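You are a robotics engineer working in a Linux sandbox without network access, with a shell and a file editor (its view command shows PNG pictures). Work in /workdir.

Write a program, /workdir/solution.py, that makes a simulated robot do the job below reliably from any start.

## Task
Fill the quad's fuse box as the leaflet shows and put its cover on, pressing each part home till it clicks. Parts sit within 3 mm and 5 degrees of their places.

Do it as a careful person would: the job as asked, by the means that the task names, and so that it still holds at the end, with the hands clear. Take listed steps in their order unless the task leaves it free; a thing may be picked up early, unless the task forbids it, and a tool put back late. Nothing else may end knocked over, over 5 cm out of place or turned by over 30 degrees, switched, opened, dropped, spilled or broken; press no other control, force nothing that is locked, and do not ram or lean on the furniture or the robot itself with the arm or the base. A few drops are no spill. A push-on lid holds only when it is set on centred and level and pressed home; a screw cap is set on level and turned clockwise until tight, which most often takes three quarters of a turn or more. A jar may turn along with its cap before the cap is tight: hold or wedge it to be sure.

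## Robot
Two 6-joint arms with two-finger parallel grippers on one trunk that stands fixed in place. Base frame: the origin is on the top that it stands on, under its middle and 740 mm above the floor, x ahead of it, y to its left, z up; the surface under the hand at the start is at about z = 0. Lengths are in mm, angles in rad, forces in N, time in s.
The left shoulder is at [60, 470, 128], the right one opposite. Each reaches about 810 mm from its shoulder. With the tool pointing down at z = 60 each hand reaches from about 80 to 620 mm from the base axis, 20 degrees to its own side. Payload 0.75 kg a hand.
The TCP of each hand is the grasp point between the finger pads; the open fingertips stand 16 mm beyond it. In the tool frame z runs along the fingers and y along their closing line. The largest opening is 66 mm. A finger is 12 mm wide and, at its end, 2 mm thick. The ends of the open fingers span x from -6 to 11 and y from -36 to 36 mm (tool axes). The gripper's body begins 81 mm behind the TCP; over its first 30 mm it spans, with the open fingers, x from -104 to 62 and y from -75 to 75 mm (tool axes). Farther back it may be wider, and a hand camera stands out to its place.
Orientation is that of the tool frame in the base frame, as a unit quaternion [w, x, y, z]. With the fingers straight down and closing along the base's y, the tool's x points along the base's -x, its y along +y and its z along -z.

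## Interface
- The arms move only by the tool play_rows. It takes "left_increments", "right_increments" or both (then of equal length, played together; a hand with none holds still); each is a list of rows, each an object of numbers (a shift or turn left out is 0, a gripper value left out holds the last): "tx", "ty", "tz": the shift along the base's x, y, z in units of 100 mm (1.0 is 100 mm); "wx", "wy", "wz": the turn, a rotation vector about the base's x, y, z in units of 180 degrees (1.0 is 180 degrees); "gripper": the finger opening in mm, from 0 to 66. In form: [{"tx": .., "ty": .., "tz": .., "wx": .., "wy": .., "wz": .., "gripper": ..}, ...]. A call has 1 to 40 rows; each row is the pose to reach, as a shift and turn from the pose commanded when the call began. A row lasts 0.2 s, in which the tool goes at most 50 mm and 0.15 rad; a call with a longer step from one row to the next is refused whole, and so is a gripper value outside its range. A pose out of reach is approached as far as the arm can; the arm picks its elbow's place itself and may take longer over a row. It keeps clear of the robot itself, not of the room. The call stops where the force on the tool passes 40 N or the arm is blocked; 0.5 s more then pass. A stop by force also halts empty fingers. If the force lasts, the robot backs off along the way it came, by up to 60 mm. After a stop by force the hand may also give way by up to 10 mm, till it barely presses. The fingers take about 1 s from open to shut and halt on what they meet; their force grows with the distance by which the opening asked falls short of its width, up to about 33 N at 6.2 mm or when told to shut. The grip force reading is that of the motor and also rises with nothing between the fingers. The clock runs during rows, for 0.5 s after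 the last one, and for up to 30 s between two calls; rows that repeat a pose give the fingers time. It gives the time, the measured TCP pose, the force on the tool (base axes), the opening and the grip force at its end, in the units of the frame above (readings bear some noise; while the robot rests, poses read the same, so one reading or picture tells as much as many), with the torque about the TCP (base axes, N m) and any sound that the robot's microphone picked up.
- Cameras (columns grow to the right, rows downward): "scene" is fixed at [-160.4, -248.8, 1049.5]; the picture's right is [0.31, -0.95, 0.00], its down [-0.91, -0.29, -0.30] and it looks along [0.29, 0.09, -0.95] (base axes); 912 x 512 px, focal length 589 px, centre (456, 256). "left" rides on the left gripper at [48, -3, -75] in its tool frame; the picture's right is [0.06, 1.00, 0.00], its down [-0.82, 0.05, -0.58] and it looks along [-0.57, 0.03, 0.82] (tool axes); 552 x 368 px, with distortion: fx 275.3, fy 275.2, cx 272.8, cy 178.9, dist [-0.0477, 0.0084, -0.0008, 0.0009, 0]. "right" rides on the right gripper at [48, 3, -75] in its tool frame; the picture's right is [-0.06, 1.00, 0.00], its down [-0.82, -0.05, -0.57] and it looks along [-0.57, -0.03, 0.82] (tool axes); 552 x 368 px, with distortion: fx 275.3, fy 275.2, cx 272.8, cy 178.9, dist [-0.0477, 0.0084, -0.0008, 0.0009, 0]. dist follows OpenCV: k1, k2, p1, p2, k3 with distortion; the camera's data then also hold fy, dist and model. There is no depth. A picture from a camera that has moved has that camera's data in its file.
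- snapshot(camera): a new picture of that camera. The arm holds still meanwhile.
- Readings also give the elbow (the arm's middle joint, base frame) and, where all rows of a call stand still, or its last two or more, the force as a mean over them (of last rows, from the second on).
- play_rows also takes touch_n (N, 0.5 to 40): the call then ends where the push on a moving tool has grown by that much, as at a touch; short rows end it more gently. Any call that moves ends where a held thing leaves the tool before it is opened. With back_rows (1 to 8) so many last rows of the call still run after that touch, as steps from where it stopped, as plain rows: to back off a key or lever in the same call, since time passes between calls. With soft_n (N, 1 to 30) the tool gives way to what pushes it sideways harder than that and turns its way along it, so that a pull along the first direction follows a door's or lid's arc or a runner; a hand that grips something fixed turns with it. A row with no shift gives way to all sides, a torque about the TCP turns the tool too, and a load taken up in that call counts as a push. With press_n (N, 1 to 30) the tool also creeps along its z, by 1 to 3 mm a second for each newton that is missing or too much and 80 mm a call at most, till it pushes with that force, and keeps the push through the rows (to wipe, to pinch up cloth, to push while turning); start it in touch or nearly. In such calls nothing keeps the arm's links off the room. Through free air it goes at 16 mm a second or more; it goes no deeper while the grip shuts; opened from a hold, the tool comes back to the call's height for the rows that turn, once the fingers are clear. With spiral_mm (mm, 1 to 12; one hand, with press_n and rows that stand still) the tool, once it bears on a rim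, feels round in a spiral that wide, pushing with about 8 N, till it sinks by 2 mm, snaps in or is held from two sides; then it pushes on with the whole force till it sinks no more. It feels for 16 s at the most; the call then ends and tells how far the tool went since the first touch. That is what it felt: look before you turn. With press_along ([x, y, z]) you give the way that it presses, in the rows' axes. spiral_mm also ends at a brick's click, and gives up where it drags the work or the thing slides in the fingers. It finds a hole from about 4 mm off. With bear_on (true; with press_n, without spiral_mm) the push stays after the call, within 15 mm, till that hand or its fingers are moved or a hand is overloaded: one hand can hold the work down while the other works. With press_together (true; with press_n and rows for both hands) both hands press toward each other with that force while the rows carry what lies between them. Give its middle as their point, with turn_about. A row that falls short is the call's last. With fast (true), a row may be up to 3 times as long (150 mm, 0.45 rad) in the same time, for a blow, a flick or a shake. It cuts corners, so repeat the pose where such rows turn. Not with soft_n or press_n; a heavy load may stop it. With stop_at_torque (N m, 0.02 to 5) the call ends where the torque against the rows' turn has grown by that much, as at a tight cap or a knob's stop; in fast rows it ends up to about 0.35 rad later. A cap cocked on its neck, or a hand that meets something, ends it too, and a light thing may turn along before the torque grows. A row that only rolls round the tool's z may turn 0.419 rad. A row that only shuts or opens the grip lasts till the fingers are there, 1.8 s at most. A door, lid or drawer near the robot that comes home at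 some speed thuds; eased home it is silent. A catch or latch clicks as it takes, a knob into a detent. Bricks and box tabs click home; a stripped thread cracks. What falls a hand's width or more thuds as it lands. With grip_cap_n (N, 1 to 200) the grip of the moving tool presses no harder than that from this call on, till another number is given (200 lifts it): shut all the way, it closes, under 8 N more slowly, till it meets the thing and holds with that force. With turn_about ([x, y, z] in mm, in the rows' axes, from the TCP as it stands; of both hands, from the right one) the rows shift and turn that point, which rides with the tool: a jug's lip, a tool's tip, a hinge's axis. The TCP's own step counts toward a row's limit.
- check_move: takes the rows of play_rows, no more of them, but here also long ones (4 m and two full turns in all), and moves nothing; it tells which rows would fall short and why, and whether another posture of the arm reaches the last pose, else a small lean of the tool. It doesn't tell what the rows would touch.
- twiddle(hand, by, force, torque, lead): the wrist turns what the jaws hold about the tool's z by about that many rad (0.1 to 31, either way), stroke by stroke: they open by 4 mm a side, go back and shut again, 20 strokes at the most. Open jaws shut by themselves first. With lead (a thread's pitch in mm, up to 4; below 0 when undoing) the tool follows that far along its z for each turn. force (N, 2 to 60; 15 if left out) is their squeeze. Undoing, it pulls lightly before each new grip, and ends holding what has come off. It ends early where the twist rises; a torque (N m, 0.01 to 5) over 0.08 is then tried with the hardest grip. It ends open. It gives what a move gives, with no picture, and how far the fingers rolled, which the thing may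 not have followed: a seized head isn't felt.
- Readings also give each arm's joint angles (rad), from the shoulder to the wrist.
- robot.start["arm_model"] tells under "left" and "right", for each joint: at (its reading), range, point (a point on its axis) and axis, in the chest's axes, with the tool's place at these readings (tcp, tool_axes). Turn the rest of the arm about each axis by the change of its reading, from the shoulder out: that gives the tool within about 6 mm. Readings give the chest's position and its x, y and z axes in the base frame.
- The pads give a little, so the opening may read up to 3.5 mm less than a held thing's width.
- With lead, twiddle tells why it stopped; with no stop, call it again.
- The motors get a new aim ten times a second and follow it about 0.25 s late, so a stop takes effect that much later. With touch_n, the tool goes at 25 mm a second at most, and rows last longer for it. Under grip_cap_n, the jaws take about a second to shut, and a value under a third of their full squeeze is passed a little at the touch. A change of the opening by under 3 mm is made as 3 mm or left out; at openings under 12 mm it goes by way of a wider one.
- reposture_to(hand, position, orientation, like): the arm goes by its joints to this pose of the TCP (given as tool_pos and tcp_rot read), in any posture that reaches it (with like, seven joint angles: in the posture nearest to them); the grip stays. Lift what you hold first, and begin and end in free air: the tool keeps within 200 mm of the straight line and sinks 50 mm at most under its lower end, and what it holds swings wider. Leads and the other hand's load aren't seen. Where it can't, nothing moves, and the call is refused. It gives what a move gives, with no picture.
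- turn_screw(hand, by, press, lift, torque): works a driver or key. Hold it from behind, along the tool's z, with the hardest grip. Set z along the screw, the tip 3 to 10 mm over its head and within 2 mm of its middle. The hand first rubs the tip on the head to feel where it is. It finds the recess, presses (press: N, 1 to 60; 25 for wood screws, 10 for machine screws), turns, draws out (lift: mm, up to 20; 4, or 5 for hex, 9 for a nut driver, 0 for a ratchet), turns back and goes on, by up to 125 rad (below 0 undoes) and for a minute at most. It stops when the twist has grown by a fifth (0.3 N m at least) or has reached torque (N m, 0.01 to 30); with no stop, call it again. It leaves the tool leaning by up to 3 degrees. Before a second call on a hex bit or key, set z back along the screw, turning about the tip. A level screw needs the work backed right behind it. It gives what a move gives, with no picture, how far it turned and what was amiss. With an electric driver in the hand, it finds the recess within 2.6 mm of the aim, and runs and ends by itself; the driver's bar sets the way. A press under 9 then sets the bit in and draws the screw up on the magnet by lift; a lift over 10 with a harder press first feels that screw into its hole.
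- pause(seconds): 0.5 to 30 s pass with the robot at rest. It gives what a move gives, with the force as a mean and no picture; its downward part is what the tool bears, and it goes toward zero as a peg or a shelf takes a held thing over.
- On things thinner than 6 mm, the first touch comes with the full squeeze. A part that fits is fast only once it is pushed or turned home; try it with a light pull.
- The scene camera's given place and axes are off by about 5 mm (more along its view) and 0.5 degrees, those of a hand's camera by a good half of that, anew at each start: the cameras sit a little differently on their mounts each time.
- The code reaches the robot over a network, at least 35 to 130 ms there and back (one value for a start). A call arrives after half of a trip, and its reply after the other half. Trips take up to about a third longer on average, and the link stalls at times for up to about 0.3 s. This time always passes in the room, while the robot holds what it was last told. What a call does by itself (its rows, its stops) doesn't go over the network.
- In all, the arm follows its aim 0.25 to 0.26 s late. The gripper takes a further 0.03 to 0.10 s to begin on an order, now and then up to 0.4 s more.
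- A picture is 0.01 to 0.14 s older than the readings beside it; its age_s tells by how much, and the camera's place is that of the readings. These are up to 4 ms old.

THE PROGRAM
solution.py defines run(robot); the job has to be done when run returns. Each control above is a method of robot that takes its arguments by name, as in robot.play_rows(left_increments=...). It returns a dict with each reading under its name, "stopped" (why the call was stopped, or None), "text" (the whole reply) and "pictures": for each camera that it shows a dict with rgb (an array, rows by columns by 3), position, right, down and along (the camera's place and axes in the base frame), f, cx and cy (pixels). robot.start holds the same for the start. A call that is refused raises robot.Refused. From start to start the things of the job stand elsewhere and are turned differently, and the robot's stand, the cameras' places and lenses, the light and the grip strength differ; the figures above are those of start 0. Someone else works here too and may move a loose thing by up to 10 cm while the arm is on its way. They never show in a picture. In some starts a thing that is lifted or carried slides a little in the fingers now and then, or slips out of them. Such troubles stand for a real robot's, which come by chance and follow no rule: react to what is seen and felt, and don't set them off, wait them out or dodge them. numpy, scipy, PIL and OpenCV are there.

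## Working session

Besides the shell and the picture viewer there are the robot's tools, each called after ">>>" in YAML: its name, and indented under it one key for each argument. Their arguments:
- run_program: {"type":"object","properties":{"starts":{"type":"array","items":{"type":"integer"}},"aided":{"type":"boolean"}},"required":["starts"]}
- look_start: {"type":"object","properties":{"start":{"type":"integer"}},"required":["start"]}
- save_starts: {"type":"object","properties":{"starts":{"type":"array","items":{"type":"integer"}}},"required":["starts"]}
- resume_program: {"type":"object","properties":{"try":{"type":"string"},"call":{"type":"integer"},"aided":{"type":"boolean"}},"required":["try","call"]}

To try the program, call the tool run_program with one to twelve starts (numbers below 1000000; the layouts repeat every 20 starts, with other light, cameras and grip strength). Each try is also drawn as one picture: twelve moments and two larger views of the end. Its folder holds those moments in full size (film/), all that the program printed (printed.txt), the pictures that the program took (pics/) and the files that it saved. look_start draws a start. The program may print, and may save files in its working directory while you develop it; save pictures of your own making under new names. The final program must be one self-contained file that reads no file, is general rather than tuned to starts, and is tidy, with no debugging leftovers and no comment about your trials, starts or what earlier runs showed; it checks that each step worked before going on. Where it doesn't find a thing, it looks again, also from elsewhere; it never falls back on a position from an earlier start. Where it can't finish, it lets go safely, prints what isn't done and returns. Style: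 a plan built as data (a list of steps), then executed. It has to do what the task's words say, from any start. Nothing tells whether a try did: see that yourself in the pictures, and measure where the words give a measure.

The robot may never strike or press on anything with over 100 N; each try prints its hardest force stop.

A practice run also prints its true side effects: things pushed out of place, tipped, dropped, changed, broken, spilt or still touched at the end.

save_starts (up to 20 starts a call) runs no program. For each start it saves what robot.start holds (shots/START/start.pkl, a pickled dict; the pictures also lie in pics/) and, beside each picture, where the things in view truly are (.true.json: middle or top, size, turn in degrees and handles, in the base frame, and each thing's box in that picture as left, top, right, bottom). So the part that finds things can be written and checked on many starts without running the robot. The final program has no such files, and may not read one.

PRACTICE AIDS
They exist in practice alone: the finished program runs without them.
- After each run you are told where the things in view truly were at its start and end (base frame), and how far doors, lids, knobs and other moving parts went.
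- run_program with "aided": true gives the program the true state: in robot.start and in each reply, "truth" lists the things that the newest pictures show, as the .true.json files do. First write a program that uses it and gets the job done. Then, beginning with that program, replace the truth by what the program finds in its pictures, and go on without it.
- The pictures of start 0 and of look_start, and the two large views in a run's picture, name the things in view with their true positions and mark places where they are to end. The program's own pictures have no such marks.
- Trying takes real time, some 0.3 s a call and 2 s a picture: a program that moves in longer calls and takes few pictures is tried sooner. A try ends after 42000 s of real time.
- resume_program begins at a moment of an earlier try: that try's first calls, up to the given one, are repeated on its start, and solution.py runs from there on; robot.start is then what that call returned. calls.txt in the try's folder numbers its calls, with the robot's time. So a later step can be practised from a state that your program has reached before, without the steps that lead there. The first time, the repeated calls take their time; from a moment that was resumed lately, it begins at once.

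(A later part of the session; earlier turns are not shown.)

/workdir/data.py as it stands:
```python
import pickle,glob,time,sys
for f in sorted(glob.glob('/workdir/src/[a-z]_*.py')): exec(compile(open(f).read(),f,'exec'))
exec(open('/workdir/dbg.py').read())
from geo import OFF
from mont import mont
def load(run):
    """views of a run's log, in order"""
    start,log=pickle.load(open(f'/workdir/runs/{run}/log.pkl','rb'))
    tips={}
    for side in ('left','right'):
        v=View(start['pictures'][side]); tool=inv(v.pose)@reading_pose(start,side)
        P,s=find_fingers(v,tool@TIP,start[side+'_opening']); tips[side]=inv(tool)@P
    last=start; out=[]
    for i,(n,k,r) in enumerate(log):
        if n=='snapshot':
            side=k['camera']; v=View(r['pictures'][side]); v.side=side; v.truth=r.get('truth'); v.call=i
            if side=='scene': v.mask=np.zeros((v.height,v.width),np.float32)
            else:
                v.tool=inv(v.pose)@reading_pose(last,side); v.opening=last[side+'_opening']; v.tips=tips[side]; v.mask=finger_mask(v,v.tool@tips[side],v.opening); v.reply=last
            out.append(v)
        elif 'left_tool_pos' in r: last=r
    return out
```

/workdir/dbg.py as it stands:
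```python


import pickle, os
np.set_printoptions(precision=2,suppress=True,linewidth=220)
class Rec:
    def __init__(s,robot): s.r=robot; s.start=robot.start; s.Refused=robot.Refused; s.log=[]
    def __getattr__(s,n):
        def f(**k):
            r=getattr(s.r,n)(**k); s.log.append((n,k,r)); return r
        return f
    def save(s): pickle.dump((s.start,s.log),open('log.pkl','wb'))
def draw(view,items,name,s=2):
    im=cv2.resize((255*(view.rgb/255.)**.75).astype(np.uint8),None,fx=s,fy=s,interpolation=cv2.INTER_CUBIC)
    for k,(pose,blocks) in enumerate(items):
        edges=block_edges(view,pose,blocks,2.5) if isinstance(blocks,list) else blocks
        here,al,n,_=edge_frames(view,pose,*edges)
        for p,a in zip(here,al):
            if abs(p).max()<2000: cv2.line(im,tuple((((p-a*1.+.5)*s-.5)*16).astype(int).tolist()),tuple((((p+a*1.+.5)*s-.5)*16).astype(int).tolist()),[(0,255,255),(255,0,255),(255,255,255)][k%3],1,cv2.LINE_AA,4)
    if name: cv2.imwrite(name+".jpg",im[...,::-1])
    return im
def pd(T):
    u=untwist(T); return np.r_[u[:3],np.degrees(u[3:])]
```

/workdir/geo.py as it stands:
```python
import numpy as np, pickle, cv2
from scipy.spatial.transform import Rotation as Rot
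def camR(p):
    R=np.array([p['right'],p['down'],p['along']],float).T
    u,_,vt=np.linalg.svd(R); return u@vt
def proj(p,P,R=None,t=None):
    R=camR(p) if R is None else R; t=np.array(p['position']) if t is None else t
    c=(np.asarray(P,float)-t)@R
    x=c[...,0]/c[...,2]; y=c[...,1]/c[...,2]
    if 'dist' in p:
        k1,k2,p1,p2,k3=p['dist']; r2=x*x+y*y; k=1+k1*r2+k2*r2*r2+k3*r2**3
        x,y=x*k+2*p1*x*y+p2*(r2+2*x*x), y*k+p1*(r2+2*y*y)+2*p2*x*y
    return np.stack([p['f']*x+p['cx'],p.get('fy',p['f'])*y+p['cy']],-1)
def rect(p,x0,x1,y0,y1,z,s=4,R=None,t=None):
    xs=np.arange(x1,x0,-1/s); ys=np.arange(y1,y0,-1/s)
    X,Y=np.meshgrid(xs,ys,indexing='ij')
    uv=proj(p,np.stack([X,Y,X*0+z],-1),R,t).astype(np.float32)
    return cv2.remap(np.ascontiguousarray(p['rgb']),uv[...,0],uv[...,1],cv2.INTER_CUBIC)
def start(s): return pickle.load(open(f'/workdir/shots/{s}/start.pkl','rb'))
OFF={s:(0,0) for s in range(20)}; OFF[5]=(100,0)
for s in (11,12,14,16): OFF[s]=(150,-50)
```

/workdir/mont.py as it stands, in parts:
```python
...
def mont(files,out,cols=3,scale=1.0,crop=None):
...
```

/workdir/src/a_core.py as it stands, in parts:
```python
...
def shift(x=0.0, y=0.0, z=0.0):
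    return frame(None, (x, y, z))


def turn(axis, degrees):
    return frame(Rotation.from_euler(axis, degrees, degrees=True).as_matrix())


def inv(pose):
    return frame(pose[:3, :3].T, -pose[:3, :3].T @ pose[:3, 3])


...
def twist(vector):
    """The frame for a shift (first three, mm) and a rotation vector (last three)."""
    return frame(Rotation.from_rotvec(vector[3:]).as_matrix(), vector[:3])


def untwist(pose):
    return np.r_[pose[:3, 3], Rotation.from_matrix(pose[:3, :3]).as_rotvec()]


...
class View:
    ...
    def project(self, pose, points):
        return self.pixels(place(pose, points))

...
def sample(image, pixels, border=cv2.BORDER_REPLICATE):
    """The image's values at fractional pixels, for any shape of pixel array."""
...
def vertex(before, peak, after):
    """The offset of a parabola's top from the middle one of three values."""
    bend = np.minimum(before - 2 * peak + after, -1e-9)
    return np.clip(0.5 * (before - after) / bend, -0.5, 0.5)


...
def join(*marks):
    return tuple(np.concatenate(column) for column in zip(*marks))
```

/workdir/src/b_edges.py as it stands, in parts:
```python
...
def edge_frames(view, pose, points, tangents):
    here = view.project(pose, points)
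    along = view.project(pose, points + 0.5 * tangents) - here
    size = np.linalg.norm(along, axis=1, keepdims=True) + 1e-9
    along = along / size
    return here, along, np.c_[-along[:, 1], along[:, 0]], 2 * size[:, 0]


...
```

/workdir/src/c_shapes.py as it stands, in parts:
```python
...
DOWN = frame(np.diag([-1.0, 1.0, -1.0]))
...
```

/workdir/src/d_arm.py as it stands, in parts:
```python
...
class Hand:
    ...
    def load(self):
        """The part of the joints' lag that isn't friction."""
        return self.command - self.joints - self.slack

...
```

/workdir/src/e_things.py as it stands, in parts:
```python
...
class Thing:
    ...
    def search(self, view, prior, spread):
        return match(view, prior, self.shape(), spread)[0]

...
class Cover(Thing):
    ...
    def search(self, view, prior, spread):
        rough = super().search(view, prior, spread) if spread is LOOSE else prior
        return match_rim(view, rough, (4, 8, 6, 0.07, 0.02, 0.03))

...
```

```bash
cd /workdir; python - <<'E'
import pickle
start,log=pickle.load(open('runs/015_start3/log.pkl','rb'))
for i,(n,k,r) in enumerate(log):
    if n=='check_move' and 255<i<330: print(i,[[round(x,2) for x in row.values()] for row in list(k.values())[0]][0], r['text'][:330].replace('\n',' '))
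E
```

```text
268 [-1.47, 1.29, -2.26, 0.0, 0.01, -0.02] right hand would fall short: row 3, 4 (row 3: the arm would meet the other arm; short by 94.0 mm and 0.052 rad; no clear posture reaches the last pose from here; it does with the tool turned by [-0.035, 0.524, 0.0] rad about the base axes)
269 [-1.47, 1.28, -2.24, 0.06, 0.01, -0.02] right hand would fall short: row 3, 4 (row 3: the arm would meet the other arm; short by 61.0 mm and 0.052 rad; no clear posture reaches the last pose from here; it does with the tool turned by [-0.035, 0.506, 0.105] rad about the base axes)
270 [-1.47, 1.27, -2.24, 0.09, 0.01, -0.01] right hand would fall short: row 3, 4 (row 3: the arm would meet the other arm; short by 44.0 mm and 0.035 rad; no clear posture reaches the last pose from here; it does with the tool turned by [-0.017, 0.244, 0.07] rad about the base axes)
271 [-1.47, 1.26, -2.23, 0.11, 0.0, -0.01] right hand would fall short: row 3, 4 (row 3: the arm would meet the other arm; short by 30.0 mm and 0.017 rad; no clear posture reaches the last pose from here; it does with the tool turned by [-0.384, 0.332, 0.14] rad about the base axes)
272 [-1.47, 1.26, -2.23, 0.14, 0.0, -0.01] right hand would fall short: row 3, 4 (row 3: the arm would meet the other arm; short by 12.0 mm and 0.0 rad; no clear posture reaches the last pose from here; it does with the tool turned by [0.035, -0.471, -0.227] rad about the base axes)
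273 [-1.47, 1.25, -2.23, 0.17, 0.0, -0.01] right hand would fall short: row 4 (row 4: the arm would meet the other arm; short by 71.0 mm and 0.0 rad; no clear posture reaches the last pose from here; it does with the tool turned by [-0.384, 0.297, 0.192] rad about the base axes)
274 [-1.47, 1.24, -2.22, 0.2, 0.0, -0.01] right hand would fall short: row 2, 4 (row 2: the arm would meet the robot's body; short by 4.0 mm and 0.0 rad; no clear posture reaches the last pose from here; it does with the tool turned by [-0.384, 0.279, 0.227] rad about the base axes)
275 [-1.47, 1.31, -2.27, -0.05, 0.01, -0.02] right hand would fall short: row 3, 4 (row 3: the arm would meet the other arm; short by 128.0 mm and 0.07 rad; no clear posture reaches the last pose from here; it does with the tool turned by [0.349, 0.384, -0.07] rad about the base axes)
276 [-0.31, -2.2, -0.32, 0.01, -0.0, -0.03] left hand would fall short: row 1, 2, 3, 4 (row 1: the arm is stretched; short by 190.0 mm and 0.087 rad; no clear posture reaches the last pose from here; it does with the tool turned by [-0.524, -0.035, 0.0] rad about the base axes)
277 [-0.31, -2.18, -0.31, -0.05, -0.0, -0.03] left hand would fall short: row 1, 2, 3, 4 (row 1: the arm is stretched; short by 181.0 mm and 0.157 rad; no clear posture reaches the last pose from here; it does with the tool turned by [-0.349, -0.384, 0.07] rad about the base axes)
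278 [-0.31, -2.17, -0.31, -0.08, -0.0, -0.03] left hand would fall short: row 1, 2, 3 (row 1: the arm is stretched; short by 175.0 mm and 0.209 rad; another posture of the arm reaches the last pose)
279 [-0.31, -2.16, -0.31, -0.1, -0.0, -0.03] left hand would fall short: row 1, 2, 3 (row 1: the arm is stretched; short by 167.0 mm and 0.262 rad; another posture of the arm reaches the last pose)
280 [-0.31, -2.15, -0.3, -0.13, -0.0, -0.03] left hand would fall short: row 1, 2, 3 (row 1: the arm is stretched; short by 157.0 mm and 0.314 rad; another posture of the arm reaches the last pose)
281 [-0.31, -2.14, -0.3, -0.16, -0.0, -0.03] left hand would fall short: row 1, 2, 3 (row 1: the arm is stretched; short by 143.0 mm and 0.332 rad; another posture of the arm reaches the last pose)
282 [-0.31, -2.12, -0.31, -0.19, -0.0, -0.03] left hand would fall short: row 1, 2 (row 1: the arm is stretched; short by 125.0 mm and 0.349 rad; another posture of the arm reaches the last pose)
283 [-0.31, -2.22, -0.33, 0.06, -0.0, -0.03] left hand would fall short: row 1, 2, 3, 4 (row 1: the arm is stretched; short by 197.0 mm and 0.192 rad; no clear posture reaches the last pose from here)
286 [-1.47, 1.29, -2.26, 0.0, 0.01, -0.02] right hand would fall short: row 3, 4 (row 3: the arm would meet the other arm; short by 81.0 mm and 0.052 rad; no clear posture reaches the last pose from here; it does with the tool turned by [0.349, 0.384, 0.0] rad about the base axes)
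287 [-1.47, 1.28, -2.24, 0.06, 0.01, -0.02] right hand would fall short: row 3, 4 (row 3: the arm would meet the other arm; short by 46.0 mm and 0.035 rad; no clear posture reaches the last pose from here; it does with the tool turned by [0.349, 0.384, 0.07] rad about the base axes)
288 [-1.47, 1.27, -2.24, 0.09, 0.01, -0.01] right hand would fall short: row 3, 4 (row 3: the arm would meet the other arm; short by 27.0 mm and 0.017 rad; no clear posture reaches the last pose from here; it does with the tool turned by [0.035, -0.506, -0.14] rad about the base axes)
289 [-1.47, 1.26, -2.23, 0.11, 0.0, -0.01] right hand would fall short: row 3, 4 (row 3: the arm would meet the other arm; short by 7.0 mm and 0.0 rad; no clear posture reaches the last pose from here; it does with the tool turned by [0.035, -0.489, -0.192] rad about the base axes)
290 [-1.47, 1.26, -2.23, 0.14, 0.0, -0.01] right hand would fall short: row 4 (row 4: the arm would meet the other arm; short by 67.0 mm and 0.0 rad; no clear posture reaches the last pose from here; it does with the tool turned by [-0.017, 0.244, 0.105] rad about the base axes)
291 [-1.47, 1.25, -2.23, 0.17, 0.0, -0.01] right hand would fall short: row 4 (row 4: the arm would meet the other arm; short by 49.0 mm and 0.0 rad; no clear posture reaches the last pose from here; it does with the tool turned by [-0.017, 0.227, 0.14] rad about the base axes)
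292 [-1.47, 1.24, -2.22, 0.2, 0.0, -0.01] right hand would fall short: row 2, 4 (row 2: the arm would meet the robot's body; short by 4.0 mm and 0.0 rad; no clear posture reaches the last pose from here; it does with the tool turned by [-0.017, 0.209, 0.157] rad about the base axes)
293 [-1.47, 1.31, -2.27, -0.05, 0.01, -0.02] right hand would fall short: row 3, 4 (row 3: the arm would meet the other arm; short by 106.0 mm and 0.07 rad; no clear posture reaches the last pose from here)
294 [-0.31, -2.21, -0.68, -0.01, -0.0, -0.04] left hand would fall short: row 1, 2, 3, 4 (row 1: the arm is stretched; short by 219.0 mm and 0.105 rad; no clear posture reaches the last pose from here; it does with the tool turned by [-0.524, -0.035, 0.0] rad about the base axes)
295 [-0.31, -2.19, -0.67, -0.06, -0.0, -0.04] left hand would fall short: row 1, 2, 3, 4 (row 1: the arm is stretched; short by 215.0 mm and 0.209 rad; no clear posture reaches the last pose from here; it does with the tool turned by [-0.349, -0.384, 0.07] rad about the base axes)
296 [-0.31, -2.18, -0.66, -0.09, -0.0, -0.04] left hand would fall short: row 1, 2, 3 (row 1: the arm is stretched; short by 211.0 mm and 0.279 rad; another posture of the arm reaches the last pose)
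297 [-0.31, -2.17, -0.66, -0.12, -0.0, -0.04] left hand would fall short: row 1, 2, 3 (row 1: the arm is stretched; short by 207.0 mm and 0.349 rad; another posture of the arm reaches the last pose)
298 [-0.31, -2.16, -0.66, -0.14, -0.0, -0.03] left hand would fall short: row 1, 2, 3 (row 1: the arm is stretched; short by 201.0 mm and 0.401 rad; another posture of the arm reaches the last pose)
299 [-0.31, -2.14, -0.66, -0.17, -0.0, -0.03] left hand would fall short: row 1, 2, 3 (row 1: the arm is stretched; short by 193.0 mm and 0.471 rad; another posture of the arm reaches the last pose)
300 [-0.31, -2.13, -0.66, -0.2, -0.0, -0.03] left hand would fall short: row 1, 2 (row 1: the arm is stretched; short by 177.0 mm and 0.489 rad; another posture of the arm reaches the last pose)
301 [-0.31, -2.23, -0.69, 0.05, -0.0, -0.04] left hand would fall short: row 1, 2, 3, 4 (row 1: the arm is stretched; short by 225.0 mm and 0.192 rad; no clear posture reaches the last pose from here)
304 [-1.47, 1.29, -2.26, 0.0, 0.01, -0.02] right hand would fall short: row 4 (row 4: the arm would meet the other arm; short by 42.0 mm and 0.0 rad; no clear posture reaches the last pose from here; it does with the tool turned by [-0.035, 0.524, 0.0] rad about the base axes)
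305 [-1.47, 1.28, -2.24, 0.06, 0.01, -0.02] right hand would fall short: row 4 (row 4: the arm would meet the other arm; short by 26.0 mm and 0.0 rad; no clear posture reaches the last pose from here; it does with the tool turned by [0.175, 0.192, 0.035] rad about the base axes)
306 [-1.47, 1.27, -2.24, 0.09, 0.01, -0.01] right hand would fall short: row 4 (row 4: the arm would meet the other arm; short by 14.0 mm and 0.0 rad; no clear posture reaches the last pose from here; it does with the tool turned by [0.175, 0.192, 0.052] rad about the base axes)
307 [-1.47, 1.26, -2.23, 0.11, 0.0, -0.01] right hand would fall short: row 4 (row 4: the arm would meet the other arm; short by 4.0 mm and 0.0 rad; no clear posture reaches the last pose from here; it does with the tool turned by [0.017, -0.244, -0.087] rad about the base axes)
308 [-1.47, 1.26, -2.23, 0.14, 0.0, -0.01] every row is in reach
```

```bash
cd /workdir; grep -n "feel .*relay" runs/015_start3/notes.txt | cut -c1-100 | head -60; cat mont.py; python - <<'E'
from data import *
V={v.call+1:v for v in load('015_start3')}
print(sorted(V)[:200])
E
```

```text
204:326 feel winch relay s 0.82 F [-0.1 -0.2 -0.9 1.7 0. 0.1] 26.8
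206:330 feel winch relay s 0.76 [-0.3 -1.3 -0.3 -1.3 0.1 0. ] 26.8
209:332 feel winch relay s 0.78 [-0.1 -1.2 -0.4 -1.1 0. 0. ] 26.8
212:334 feel winch relay s 0.64 [-0.1 -1.2 -0.3 -0.8 0.2 0.2] 26.8
213:334 feel winch relay s 0.77 F [ 0.2 -0.1 -0.7 2.3 -0.6 0.3] 26.8
216:337 feel winch relay s 0.74 [ 0.2 -0.5 -1. -0.5 -0.6 -0. ] 26.8
217:337 feel winch relay s 0.76 F [-0.1 -2.8 -2.4 -6.8 1.1 -1.4] 26.8
252:370 feel winch relay s 0.71 [ 0.1 -3.6 -1.7 -8.4 1. -1. ] 26.8
267:402 feel lamps relay s 0.82 F [-0.1 -3.3 -0.5 -4.4 -0.1 -0. ] 26.8
269:406 feel lamps relay s 0.81 [-0. -2.1 -0.5 -0.5 -0.3 -0.1] 26.8
272:408 feel lamps relay s 0.81 [-0. -2.2 -0.3 -0.6 -0.4 -0.4] 26.8
275:412 feel lamps relay s 0.79 [-0. -2.2 -0.4 -0.6 -0.3 -0.3] 26.8
278:416 feel lamps relay s 0.49 [-0. -4.5 2.6 -3.2 -0.3 -0.2] 26.8
279:416 feel lamps relay s 0.86 F [-0.1 -3.2 2.4 11.9 -0.3 -0.5] 26.8
315:455 feel lamps relay s 0.86 [-0.2 -3.1 3.1 13. -0.5 -0.6] 26.8
318:457 feel lamps relay s 0.86 [ 0.1 -3.2 2.9 12.5 -0.6 -0.4] 26.8
321:459 feel lamps relay s 0.83 [-0. -3.2 2.8 12.1 -0.6 -0.6] 26.8
324:462 feel lamps relay s 0.89 [ 0.1 -3.2 2.8 12.1 -0.5 -0.4] 26.8
362:503 feel lamps relay s 0.82 [ 0. -2.9 4. 13.3 -0.6 -0.3] 26.8
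365:505 feel lamps relay s 0.79 [ 0. -2.9 3.6 12.9 -0.7 -0.5] 26.8
368:507 feel lamps relay s 0.85 [ 0.1 -2.9 3.6 12.6 -0.6 -0.5] 26.8
371:509 feel lamps relay s 0.89 [ 0.1 -3. 3.9 12.7 -0.6 -0.4] 26.8
408:549 feel lamps relay s 0.89 [ 0.1 -2. 4.8 13.5 -0.7 -0.4] 26.8
411:551 feel lamps relay s 0.85 [ 0.1 -2. 4.8 13.6 -0.8 -0.6] 26.8
414:553 feel lamps relay s 0.92 [ 0.1 -2.1 4.9 13.3 -0.7 -0.7] 26.8
417:555 feel lamps relay s 0.88 [ 0.1 -2.1 4.9 13.1 -0.7 -0.7] 26.8
457:598 feel lamps relay s 0.45 [ 0.1 -1.7 4.6 13.2 -0.7 -0.7] 26.8
458:598 feel lamps relay s 0.88 F [ 0.4 -0.3 4.8 12.9 -1.3 -0.5] 26.8
461:600 feel lamps relay s 0.89 [ 0.3 -0.3 5.1 13.5 -1.3 -0.5] 26.8
464:602 feel lamps relay s 0.94 [ 0.4 -0.3 5. 13. -1.3 -0.5] 26.8
467:604 feel lamps relay s 0.86 [ 0.4 -0.4 5.2 13.3 -1.3 -0.4] 26.8
503:638 feel lamps relay s 0.97 [ 0.4 -0.7 5.2 11.1 -1.2 -0.4] 26.8
import sys
from PIL import Image, ImageDraw
def mont(files,out,cols=3,scale=1.0,crop=None):
    ims=[]
    for f in files:
        im=Image.open(f).convert('RGB') if isinstance(f,str) else Image.fromarray(f)
        if crop: im=im.crop(crop)
        im=im.resize((int(im.width*scale),int(im.height*scale)),Image.LANCZOS)
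        if isinstance(f,str): ImageDraw.Draw(im).text((3,3),f.split('/')[-1],fill=(255,255,0))
        ims.append(im)
    w=max(i.width for i in ims);h=max(i.height for i in ims)
    cols=min(cols,len(ims))
    W=Image.new('RGB',(w*cols,h*((len(ims)+cols-1)//cols)))
    for i,im in enumerate(ims): W.paste(im,((i%cols)*w,(i//cols)*h))
    W.save(out)
if __name__=='__main__':
    mont(sys.argv[4:],sys.argv[1],int(sys.argv[2]),float(sys.argv[3]))
[3, 5, 8, 13, 17, 21, 23, 31, 35, 37, 39, 43, 51, 72, 75, 77, 83, 87, 89, 91, 94, 102, 122, 125, 127, 135, 139, 141, 143, 147, 157, 173, 176, 178, 184, 188, 190, 192, 194, 201, 220, 223, 225, 231, 235, 237, 239, 243, 252, 313, 316, 320, 326, 330, 332, 334, 337, 370, 388, 391, 394, 402, 406, 408, 412, 416, 455, 457, 459, 462, 503, 505, 507, 509, 549, 551, 553, 555, 598, 600, 602, 604, 638, 655, 660, 664, 666, 672, 676, 678, 681, 683, 691, 698, 700, 702, 705, 712]
```

```bash
cd /workdir; python - <<'E'
from data import *
V={v.call+1:v for v in load('015_start3')}
ims=[]
for n in (326,337,402,412,455,604):
    v=V[n]; im=(255*(v.rgb/255.)**.7).astype(np.uint8)[120:330,190:380]
    ims.append(cv2.resize(im,None,fx=3,fy=3,interpolation=cv2.INTER_CUBIC))
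mont(ims,'v/a.png',3)
E
```

```text
(no output)
```

View /workdir/v/a.png

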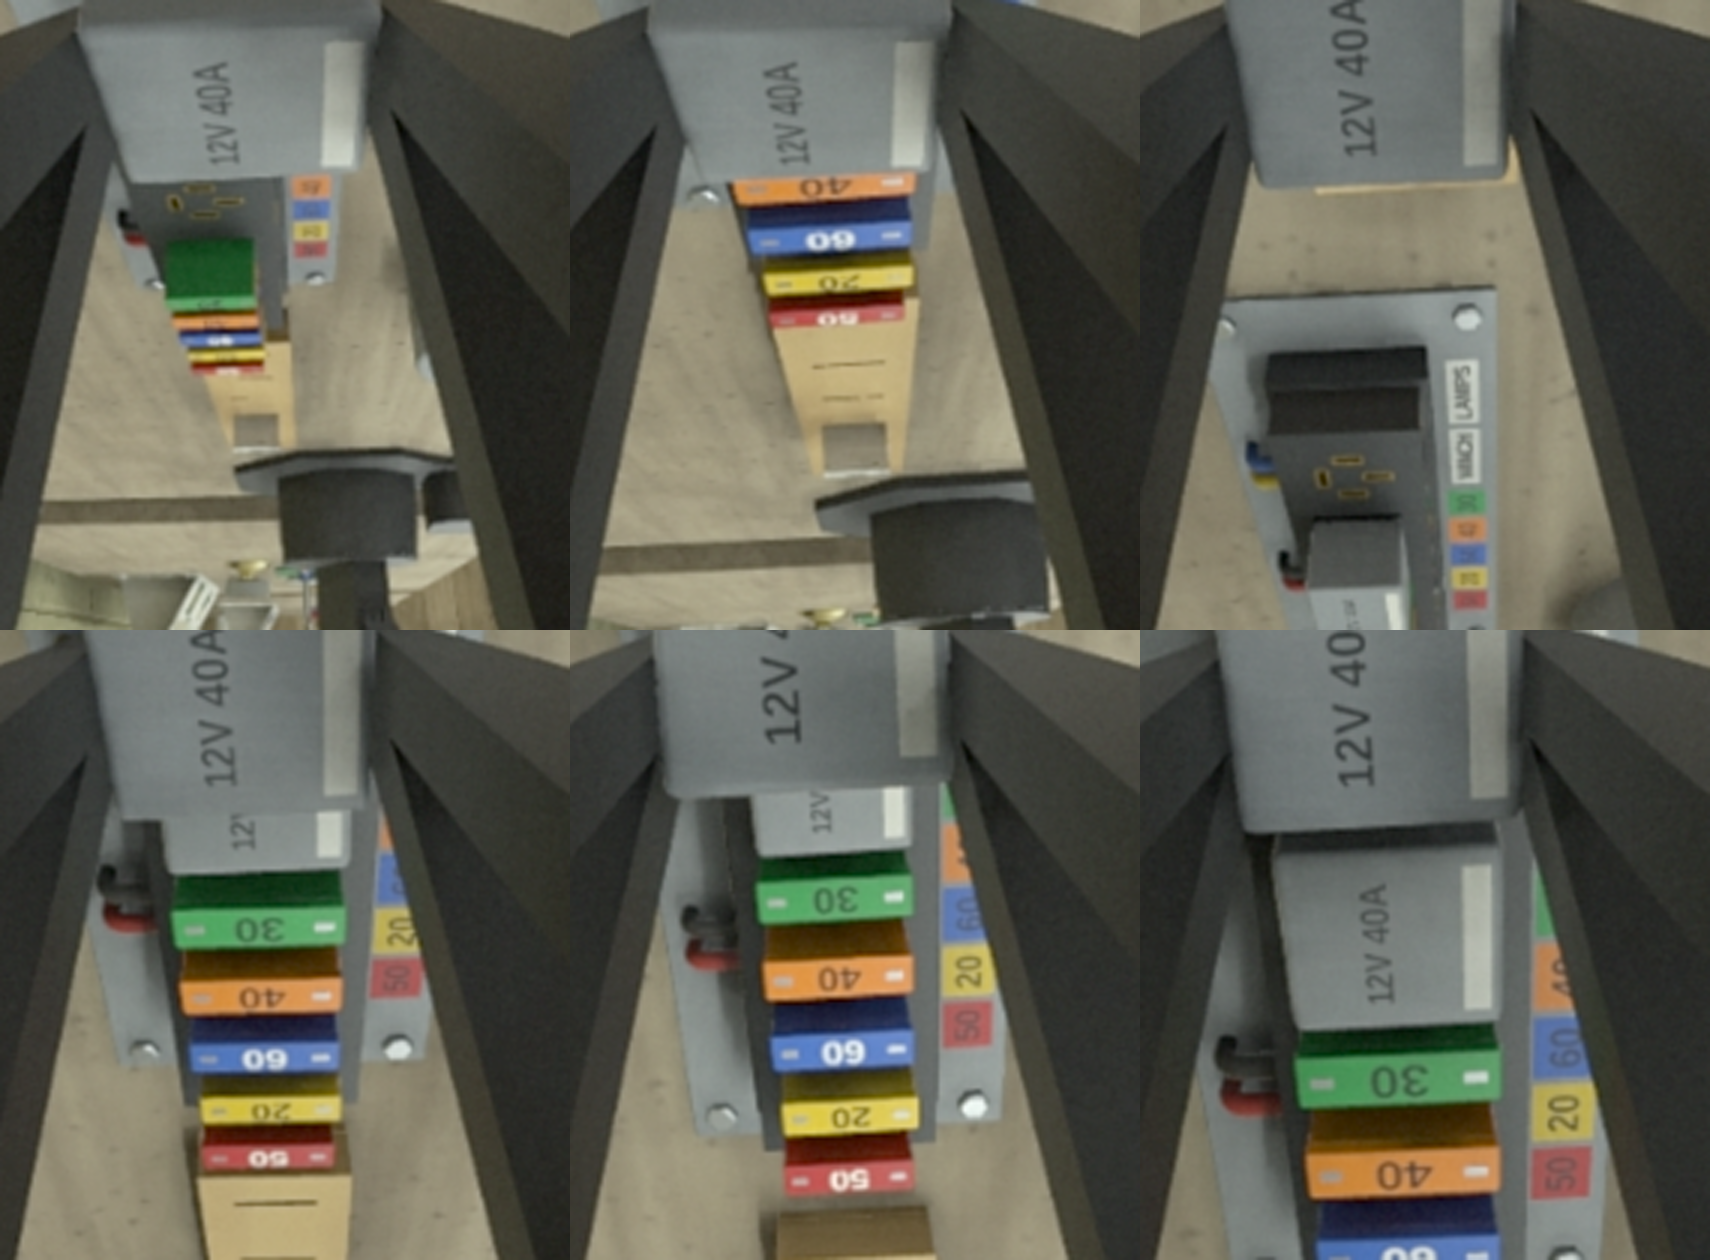

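```bash
cd /workdir; python - <<'E'
from data import *
V={v.call+1:v for v in load('015_start3')}
ims=[]
for n in (326,337,402,412,455,604):
    v=V[n]; im=(255*(v.rgb/255.)**.7).astype(np.uint8)[50:200,200:340]
    ims.append(cv2.resize(im,None,fx=3.6,fy=3.6,interpolation=cv2.INTER_CUBIC))
mont(ims,'v/a.png',3)
E
```

```text
(no output)
```

View /workdir/v/a.png

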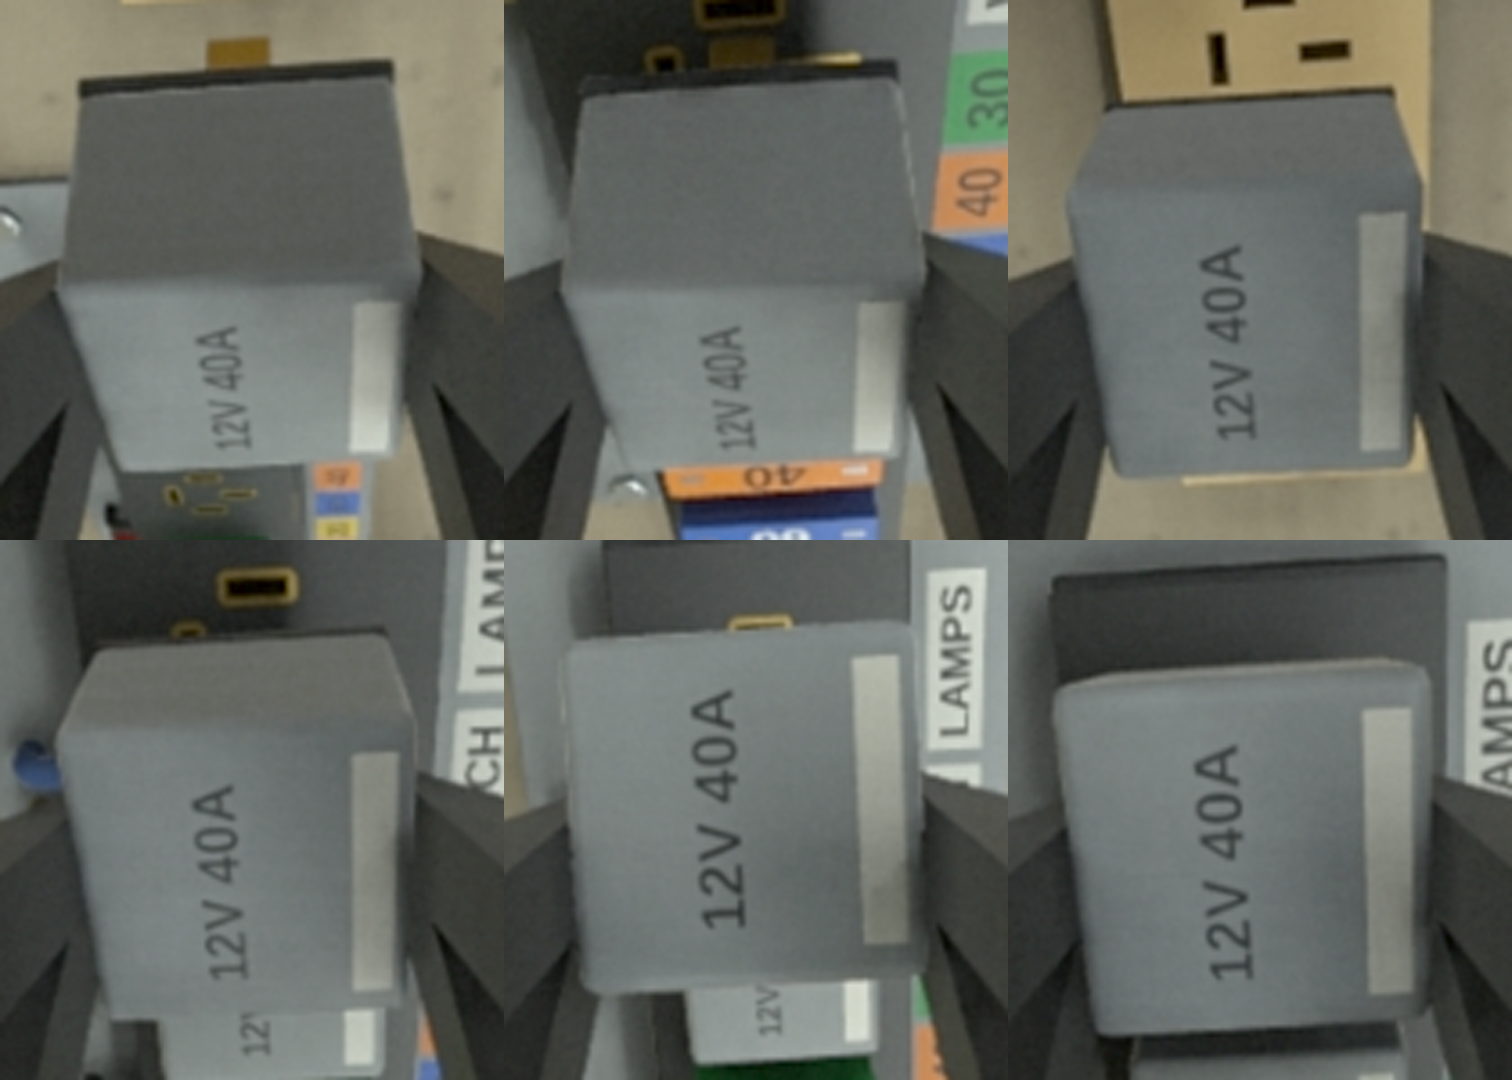

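```bash
cd /workdir; python - <<'E'
from data import *
import json
V={v.call+1:v for v in load('015_start3')}
for t in V[316].truth: print({k:(np.round(v,1).tolist() if not isinstance(v,(str,dict)) else v) for k,v in t.items() if k not in('handles',)})
E
ls runs/*/log.pkl; grep -l "relay" runs/*/notes.txt runs/*/printed.txt
```

```text
{'name': 'yellow maxi fuse', 'centre': [128.0, -47.0, 37.0], 'size': [9.0, 29.0, 34.0], 'yaw': -90.0, 'tilt': 0, 'foot_top_z': [20.0, 55.0]}
{'name': 'green maxi fuse', 'centre': [128.0, -101.0, 38.0], 'size': [9.0, 29.0, 34.0], 'yaw': -90.0, 'tilt': 0, 'foot_top_z': [21.0, 55.0]}
{'name': 'orange maxi fuse', 'centre': [128.0, -83.0, 38.0], 'size': [9.0, 29.0, 34.0], 'yaw': -90.0, 'tilt': 0, 'foot_top_z': [20.0, 55.0]}
{'name': 'red maxi fuse', 'centre': [129.0, -29.0, 38.0], 'size': [9.0, 29.0, 34.0], 'yaw': -90.0, 'tilt': 0, 'foot_top_z': [20.0, 55.0]}
{'name': 'blue maxi fuse', 'centre': [128.0, -65.0, 38.0], 'size': [9.0, 29.0, 34.0], 'yaw': -90.0, 'tilt': 0, 'foot_top_z': [20.0, 55.0]}
{'name': 'cube relay', 'centre': [103.0, -281.0, 26.0], 'size': [28.0, 28.0, 36.0], 'yaw': -90.0, 'tilt': 0, 'foot_top_z': [8.0, 44.0]}
{'name': 'cube relay', 'centre': [103.0, -339.0, 26.0], 'size': [28.0, 28.0, 36.0], 'yaw': -90.0, 'tilt': 0, 'foot_top_z': [8.0, 44.0]}
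{'name': 'clear fuse cover', 'centre': [197.0, -316.0, 23.0], 'size': [174.0, 50.0, 46.0], 'yaw': -91.0, 'tilt': 0, 'foot_top_z': [0.0, 47.0]}
{'name': 'fuse box leaflet', 'centre': [404.0, -342.0, 133.0], 'size': [420.0, 193.0, 265.0], 'yaw': -82.0, 'tilt': 0, 'foot_top_z': [0.0, 265.0]}
{'name': 'flashlight', 'centre': [438.0, 485.0, 22.0], 'size': [167.0, 44.0, 44.0], 'yaw': -35.0, 'tilt': 0, 'foot_top_z': [0.0, 44.0]}
{'name': 'white maxi fuse', 'centre': [128.0, 180.0, 23.0], 'size': [9.0, 29.0, 34.0], 'yaw': -90.0, 'tilt': 0, 'foot_top_z': [6.0, 41.0]}
runs/002_start0/log.pkl
runs/003_start0/log.pkl
runs/003_start12/log.pkl
runs/004_start0/log.pkl
runs/005_start12/log.pkl
runs/006_start1/log.pkl
runs/006_start11/log.pkl
runs/006_start14/log.pkl
runs/006_start16/log.pkl
runs/006_start2/log.pkl
runs/006_start3/log.pkl
runs/006_start4/log.pkl
runs/006_start5/log.pkl
runs/006_start6/log.pkl
runs/006_start7/log.pkl
runs/006_start8/log.pkl
runs/006_start9/log.pkl
runs/007_start12/log.pkl
runs/007_start2/log.pkl
runs/008_start2/log.pkl
runs/009_start2/log.pkl
runs/010_start16/log.pkl
runs/010_start2/log.pkl
runs/012_start16/log.pkl
runs/013_start16/log.pkl
runs/014_start16/log.pkl
runs/015_start3/log.pkl
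runs/015_start3/notes.txt
runs/003_start0/printed.txt
runs/003_start12/printed.txt
runs/010_start16/printed.txt
runs/010_start2/printed.txt
```

```bash
cd /workdir; cat > t10.py <<'E'
from data import *
from scipy.optimize import least_squares
V={v.call+1:v for v in load('015_start3')}
N={n[0]:n for n in pickle.load(open('runs/015_start3/notes.pkl','rb')) if n[1]=='feel' and 'relay' in n[2]}
names='w r x0 x1 y0 y1 z0 zb'.split()
p0=np.array([13.65,1.5,-12.4,-9,-12,12,2.5,0.])
def lines(eye,p,fac):
    w,r,x0,x1,y0,y1,z0,zb=p; top=25; out=[]; P=lambda *a:np.array(a,float)
    for tag,a,b in (('sx0',P(x0,y0,top),P(x0,y1,top)),('sy1',P(x0,y1,top),P(x1,y1,top)),('sx1',P(x1,y1,top),P(x1,y0,top)),('sy0',P(x1,y0,top),P(x0,y0,top))): out.append((tag,a,b,3 if 'y' in tag else 10,0.25 if 'y' in tag else .08,1))
    s=np.sign(eye[1])
    if fac['near']:
        out.append(('foot',P(s*11,s*w,z0),P(-s*11,s*w,z0),10,0,1))
        out.append(('band',P(-s*11,s*14,zb),P(s*11,s*14,zb),10,0,1))
        for k in (-1,1): out.append(('bandv',P(k*14,s*14,0),P(k*14,s*14,2.5),2,.35,0))
    def sil(tag,axis,sa,sb):
        a,b=[k for k in range(3) if k!=axis]; ext=np.array([w,w,top]); c=np.zeros(3); c[a]=sa*(ext[a]-r); c[b]=sb*(ext[b]-r)
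        d=eye-c; n=np.array([-d[b],d[a]])/np.hypot(d[a],d[b]); n*=np.sign(n@[sa,sb]); c[[a,b]]+=r*n
        A,B=c.copy(),c.copy(); A[axis],B[axis]=((-11,11) if axis<2 else (5,22)); out.append((tag,A,B,10,0,0))
    sil('far',0,-s,1); sil('l',1,1,1); sil('r',1,-1,1)
    if fac['near']: sil('vl',2,1,s); sil('vr',2,-1,s)
    else: sil('near',0,s,1)
    return out
def pts(L):
    P=[];T=[];S=[];G=[]
    for tag,a,b,n,tr,sg in L:
        for t in np.linspace(tr,1-tr,n): P.append(a+t*(b-a));T.append((b-a)/np.linalg.norm(b-a));S.append(sg);G.append(tag)
    return np.array(P),np.array(T),np.array(S),np.array(G)
def find(view,pose,P,T,S,reach):
    here,al,nm,_=edge_frames(view,pose,P,T); off=np.arange(-reach-.5,reach+.6,.25); span=np.array([-1,0,1.])
    prof=lambda a: sample(view.rgb,here[:,None,None]+(off+a)[:,None,None]*nm[:,None,None]+span[:,None]*al[:,None,None]).mean(2)
    d=prof(.6)-prof(-.6); st=np.where(S[:,None]==1,SG*d.mean(2)*1.7,np.linalg.norm(d,axis=2))
    m=st[:,1:-1]; pk=(m>=st[:,:-2])&(m>st[:,2:])&(m>4); b=(pk*np.sqrt(abs(m))*np.exp(-.5*(off[1:-1]/(.6*reach))**2)).argmax(1)+1; r=np.arange(len(P))
    f=off[b]+.25*vertex(st[r,b-1],st[r,b],st[r,b+1]); return here+f[:,None]*nm,nm,pk.any(1)*np.clip(st[r,b]/16,0,1)
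SG=float(sys.argv[1])
use=[326,330,332,334,337,402,406,408,412,455,457,459,503,505,551,553,600,602]
poses={}
for n in use:
    k=326 if n<400 else 406 if n<415 else n
    poses[n]=V[n].tool@N[k][3]
fac={n:{'near':abs(inv(poses[n])[1,3])>20} for n in use}
p=p0.copy(); init=dict(poses)
for reach in (4,3,2,2,1.5):
    M={}
    for n in use:
        P,T,S,G=pts(lines(inv(poses[n])[:3,3],p,fac[n])); M[n]=find(V[n],poses[n],P,T,S,reach)+(G,)
    def res(x,raw=False):
        o=[]
        for i,n in enumerate(use):
            Q=poses[n]@twist(x[8+6*i:14+6*i]); P=pts(lines(inv(Q)[:3,3],x[:8],fac[n]))[0]; e=((V[n].project(Q,P)-M[n][0])*M[n][1]).sum(1)
            o.append(e if raw else np.r_[e*np.sqrt(M[n][2]),untwist(inv(init[n])@Q)/[3,10,10,.5,.03,.03]])
        return o if raw else np.r_[np.concatenate(o),(x[:8]-p0)*.3]
    x=least_squares(res,np.r_[p,np.zeros(6*len(use))],loss='cauchy',f_scale=reach/4,x_scale=np.r_[np.ones(8),[1,1,1,.02,.02,.02]*len(use)],max_nfev=8).x
    E=res(x,True); p=x[:8]
    for i,n in enumerate(use): poses[n]=poses[n]@twist(x[8+6*i:14+6*i])
    print(dict(zip(names,p.round(2).tolist())))
for e,n in zip(E,use):
    G=M[n][3]; w=M[n][2]>0
    print(n,pd(N[n][6]@inv(V[n].tool)@poses[n]).round(1),' '.join(f'{g}{np.median(e[(G==g)&w]):+.1f}' for g in dict.fromkeys(G) if ((G==g)&w).any()))
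ims=[draw(V[n],[(poses[n],pts(lines(inv(poses[n])[:3,3],p,fac[n]))[:2])],None,4)[200:800,800:1360] for n in (326,337,402,412,455,602)]
mont(ims,'v/a.png',3,.9)
E
python t10.py 1
```

```text
Traceback (most recent call last):
  File "/workdir/t10.py", line 4, in <module>
    N={n[0]:n for n in pickle.load(open('runs/015_start3/notes.pkl','rb')) if n[1]=='feel' and 'relay' in n[2]}
                       ~~~~~~~~~~~^^^^^^^^^^^^^^^^^^^^^^^^^^^^^^^^^^^^^^^^
EOFError: Ran out of input
```

```bash
cd /workdir; python - <<'E'
s=open('t10.py').read()
s=s.replace("N={n[0]:n for n in pickle.load(open('runs/015_start3/notes.pkl','rb')) if n[1]=='feel' and 'relay' in n[2]}","""import re
N={}
for l in open('runs/015_start3/notes.txt'):
    if ' feel ' in l and 'relay' in l:
        n=int(l.split()[0]); u=np.array(re.search(r'\\[(.*)\\]',l)[1].split(),float); u[3:]=np.radians(u[3:])
        g=shift(z=16)@turn('x',25*(n<390))@turn('z',90)@DOWN@shift(z=7)@inv(V[n].tips)
        N[n]=(0,0,0,inv(g)@twist(u),0,0,g)""")
open('t10.py','w').write(s)
E
python t10.py 1; python t10.py -1 | tail -22
```

```text
{'w': 13.61, 'r': 0.76, 'x0': -12.39, 'x1': -8.83, 'y0': -12.89, 'y1': 11.92, 'z0': 1.68, 'zb': -0.34}
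{'w': 13.65, 'r': 0.59, 'x0': -12.35, 'x1': -8.8, 'y0': -13.55, 'y1': 11.51, 'z0': 0.77, 'zb': 0.05}
{'w': 13.89, 'r': 0.55, 'x0': -12.56, 'x1': -8.94, 'y0': -13.78, 'y1': 11.63, 'z0': 0.16, 'zb': -0.5}
{'w': 13.91, 'r': 0.63, 'x0': -12.54, 'x1': -8.92, 'y0': -13.81, 'y1': 11.62, 'z0': 0.13, 'zb': -0.58}
{'w': 13.9, 'r': 0.58, 'x0': -12.54, 'x1': -8.93, 'y0': -13.81, 'y1': 11.63, 'z0': 0.12, 'zb': -0.57}
326 [-0.2  1.6 -0.7  2.  -0.1  0.1] sx0+0.1 sy1+0.2 sx1+0.0 sy0+0.7 foot-0.0 band+1.1 bandv+0.1 far-0.0 l-0.0 r+0.2 vl+0.1 vr-0.3
330 [-0.3  1.  -0.6 -1.   0.5  0.1] sx0+0.1 sy1-0.2 sx1+0.0 sy0-0.2 foot+0.1 band-0.1 bandv+0.1 far-0.0 l+0.4 r-0.4 vl-0.2 vr+0.2
332 [-0.1  1.8 -0.7  2.3 -0.3  0.3] sx0+0.2 sy1+0.3 sx1+0.0 sy0+1.1 foot+0.1 band-0.5 bandv+0.4 far-0.1 l+0.0 r+0.3 vl-0.1 vr-0.3
334 [-0.   1.4 -0.9  2.1 -0.6  0.2] sx0+0.1 sy1+0.3 sx1+0.1 foot-0.0 band+0.6 bandv+0.9 far-0.0 l+0.2 r+0.8 vl-0.2 vr-0.4
337 [ 0.3  2.2 -0.8  0.7 -0.9  0.2] sx0+0.2 sy1+0.6 sx1+0.2 foot+0.0 band-0.1 bandv+0.5 far-0.2 l+0.1 r+0.6 vl-0.1 vr-0.2
402 [-0.2 -0.3 -1.4 -1.2 -0.1 -0.1] sx0+0.1 sy1-0.2 sx1-0.1 foot-0.0 band+1.7 bandv+0.1 far-0.0 l-0.2 r+0.0 vl-0.0 vr-0.3
406 [ 0.1 -0.2 -1.4 -0.4 -0.3 -0.2] sx0-0.2 sy1-0.0 sx1-0.0 foot+0.0 band+0.8 bandv+0.1 far+0.1 l+0.2 r+0.3 vl-0.0 vr-0.4
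408 [ 0.1 -0.5 -1.2 -0.7 -0.2 -0.2] sx0-0.1 sy1-0.2 sx1-0.0 foot+0.0 band+0.0 bandv-0.1 far+0.3 l+0.3 r-0.1 vl-0.1 vr+0.1
412 [-0.2 -0.2 -0.9 -0.4 -0.1 -0.1] sx0-0.1 sy1-0.1 sx1+0.0 foot-0.1 band-0.2 bandv-0.1 far+0.1 l+0.3 r+0.4 vl-0.1 vr+0.0
455 [-0.2 -0.9  0.5 13.1 -0.4  0.5] sx0+0.1 sy1+0.2 sx1-0.0 sy0+0.0 far-0.3 l-0.3 r-0.2 near+0.0
457 [-0.2 -0.5  0.1 13.6 -0.4  0.3] sx0+0.1 sy1+0.2 sx1-0.0 sy0-0.1 far-0.4 l-0.3 r-0.3 near-0.0
459 [-0.1 -0.5  0.5 13.4 -0.6  0.3] sx0-0.0 sy1-0.0 sx1+0.0 sy0-0.1 far-0.2 l-0.3 r+0.2 near+0.0
503 [ 0.2  2.5  3.5 22.1 -0.8  0. ] sx0-0.1 sy1-1.5 sx1-0.1 sy0-0.1 far+0.1 l-0.0 r+0.6 near-0.1
505 [ 0.4  3.3  3.6 24.  -1.1 -0. ] sx0-0.1 sy1-1.4 sx1-0.1 sy0+0.0 far+0.1 l+0.0 r-0.0 near-0.0
551 [-0.   0.2  3.1 14.7 -0.5 -0.1] sx0+0.1 sy1+0.1 sx1-0.0 sy0-0.1 far-0.8 l-0.2 r+0.6 near+0.0
553 [-0.2  0.7  3.  14.8 -0.4 -0.1] sx0+0.0 sy1-0.0 sx1+0.0 sy0+0.1 far-0.5 l-0.1 r+0.3 near+0.1
600 [ 0.3  2.9  5.7 18.5 -1.4 -0.6] sx0-0.2 sy1-0.1 sx1-0.1 sy0+0.3 far+0.2 l+1.2 r+0.0 near+0.0
602 [ 0.1 -0.6  3.8 10.  -1.6 -0.5] sx0+0.1 sx1-0.1 sy0+0.3 far-0.6 l-0.1 r-0.0 near+0.1
{'w': 13.57, 'r': 0.32, 'x0': -13.6, 'x1': -9.68, 'y0': -13.16, 'y1': 10.47, 'z0': 2.61, 'zb': 0.85}
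{'w': 13.75, 'r': 0.14, 'x0': -13.78, 'x1': -9.7, 'y0': -13.22, 'y1': 10.6, 'z0': 2.41, 'zb': 0.37}
{'w': 13.82, 'r': 0.09, 'x0': -13.88, 'x1': -9.75, 'y0': -13.24, 'y1': 10.68, 'z0': 2.52, 'zb': 0.38}
{'w': 13.85, 'r': 0.17, 'x0': -13.87, 'x1': -9.73, 'y0': -13.23, 'y1': 10.62, 'z0': 2.47, 'zb': 0.29}
326 [-0.2  1.6 -0.9  1.4 -0.1  0.1] sx0+0.2 sy1-0.3 sx1-0.3 sy0+0.5 foot+0.1 band+0.1 bandv+0.0 far+0.0 l-0.0 r+0.1 vl+0.1 vr-0.1
330 [-0.1  1.6 -1.1  0.7 -0.  -0. ] sx0+0.3 sy1-0.3 sx1-0.5 foot+0.0 band-0.2 bandv-0.0 far-0.1 l+0.1 r-0.3 vl-0.1 vr+0.3
332 [-0.1  1.4 -0.8  0.2 -0.2  0.2] sx0+0.5 sy1-0.3 sx1+0.1 sy0-0.4 foot-0.0 band-0.1 bandv+0.3 far+0.1 l+0.3 r+0.3 vl-0.4 vr-0.2
334 [-0.   1.3 -1.2  1.  -0.5  0.2] sx0+0.3 sy1-0.2 sx1-0.2 sy0-0.4 foot+0.0 band+0.0 bandv+0.8 far+0.1 l+0.2 r+0.1 vl-0.2 vr-0.4
337 [ 0.4  0.3 -2.2 -3.9  0.  -2.5] sx0+1.4 sy1-0.7 sx1-1.0 sy0+0.1 foot-0.2 band-0.0 bandv-1.5 far+0.0 l-0.1 r+0.1 vl+0.1 vr+0.0
402 [-0.3 -0.2 -1.7 -1.4  0.2 -0.1] sx0+0.1 sy1+0.3 sx1-1.0 foot+0.0 band+0.0 bandv-0.0 far-0.1 l-0.2 r+0.4 vl+0.0 vr-0.1
406 [ 0.1 -0.1 -1.7 -0.3 -0.1 -0.2] sx0-0.3 sy1+0.5 sx1+0.2 sy0-1.5 foot-0.1 band-0.0 bandv+0.0 far-0.0 l+0.1 r+0.4 vl-0.1 vr+0.3
408 [ 0.1 -0.4 -1.5 -0.7 -0.1 -0.3] sx0-0.2 sy1-0.1 sx1+0.2 sy0+0.9 foot-0.1 band-0.0 bandv-0.1 far+0.1 l+0.2 r+0.1 vl-0.0 vr-0.0
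412 [-0.2 -0.2 -1.2 -0.8  0.  -0.2] sx0-0.4 sy1+0.5 sx1-0.2 sy0-0.1 foot-0.0 band-0.1 bandv-0.1 far-0.0 l+0.1 r+0.3 vl-0.0 vr+0.1
455 [-0.4 -3.4  1.2  8.2 -0.6 -0.4] sx0+0.1 sx1+0.7 far+0.0 l-0.2 r+0.0 near-0.0
457 [ 0.2 -0.1 -0.4 14.5 -0.7  0.1] sx0-0.1 sx1-0.7 far-0.2 l-0.3 r+0.2 near+0.0
459 [-0.4 -2.9  1.2  8.7 -0.6 -0.4] sx0+0.3 sx1+0.9 far-0.0 l-0.6 r-0.3 near-0.0
503 [ 0.2 -1.4  1.8 12.1 -0.6 -1.6] sx0-0.0 sy1-1.2 sx1-1.0 far-0.0 l+0.0 r-0.1 near+0.0
505 [-0.  -0.7  3.5 14.4 -1.  -0.4] sx0+0.0 sx1+1.6 far-0.1 l-0.0 r+0.1 near-0.0
551 [ 0.1 -0.5  3.6 20.8 -1.   0.6] sx0-0.0 sx1+0.7 far+0.3 l-0.0 r+0.0 near-0.3
553 [-0.2 -1.2  3.2 10.8 -0.4 -0.6] sx0+1.5 sx1+0.4 sy0+1.0 far-0.0 l+0.0 r-0.1 near+0.0
600 [ 0.   0.4  3.9 11.9 -1.1 -1.6] sx0+0.1 sy1+1.2 sx1+0.3 sy0+0.4 far+0.4 l+0.0 r-0.1 near+0.0
602 [ 0.8  1.1  0.3 11.6 -1.3 -0.3] sx0-0.4 sy1-0.8 sx1+0.6 sy0-0.0 far-0.1 l-0.1 r+0.0 near+0.0
```

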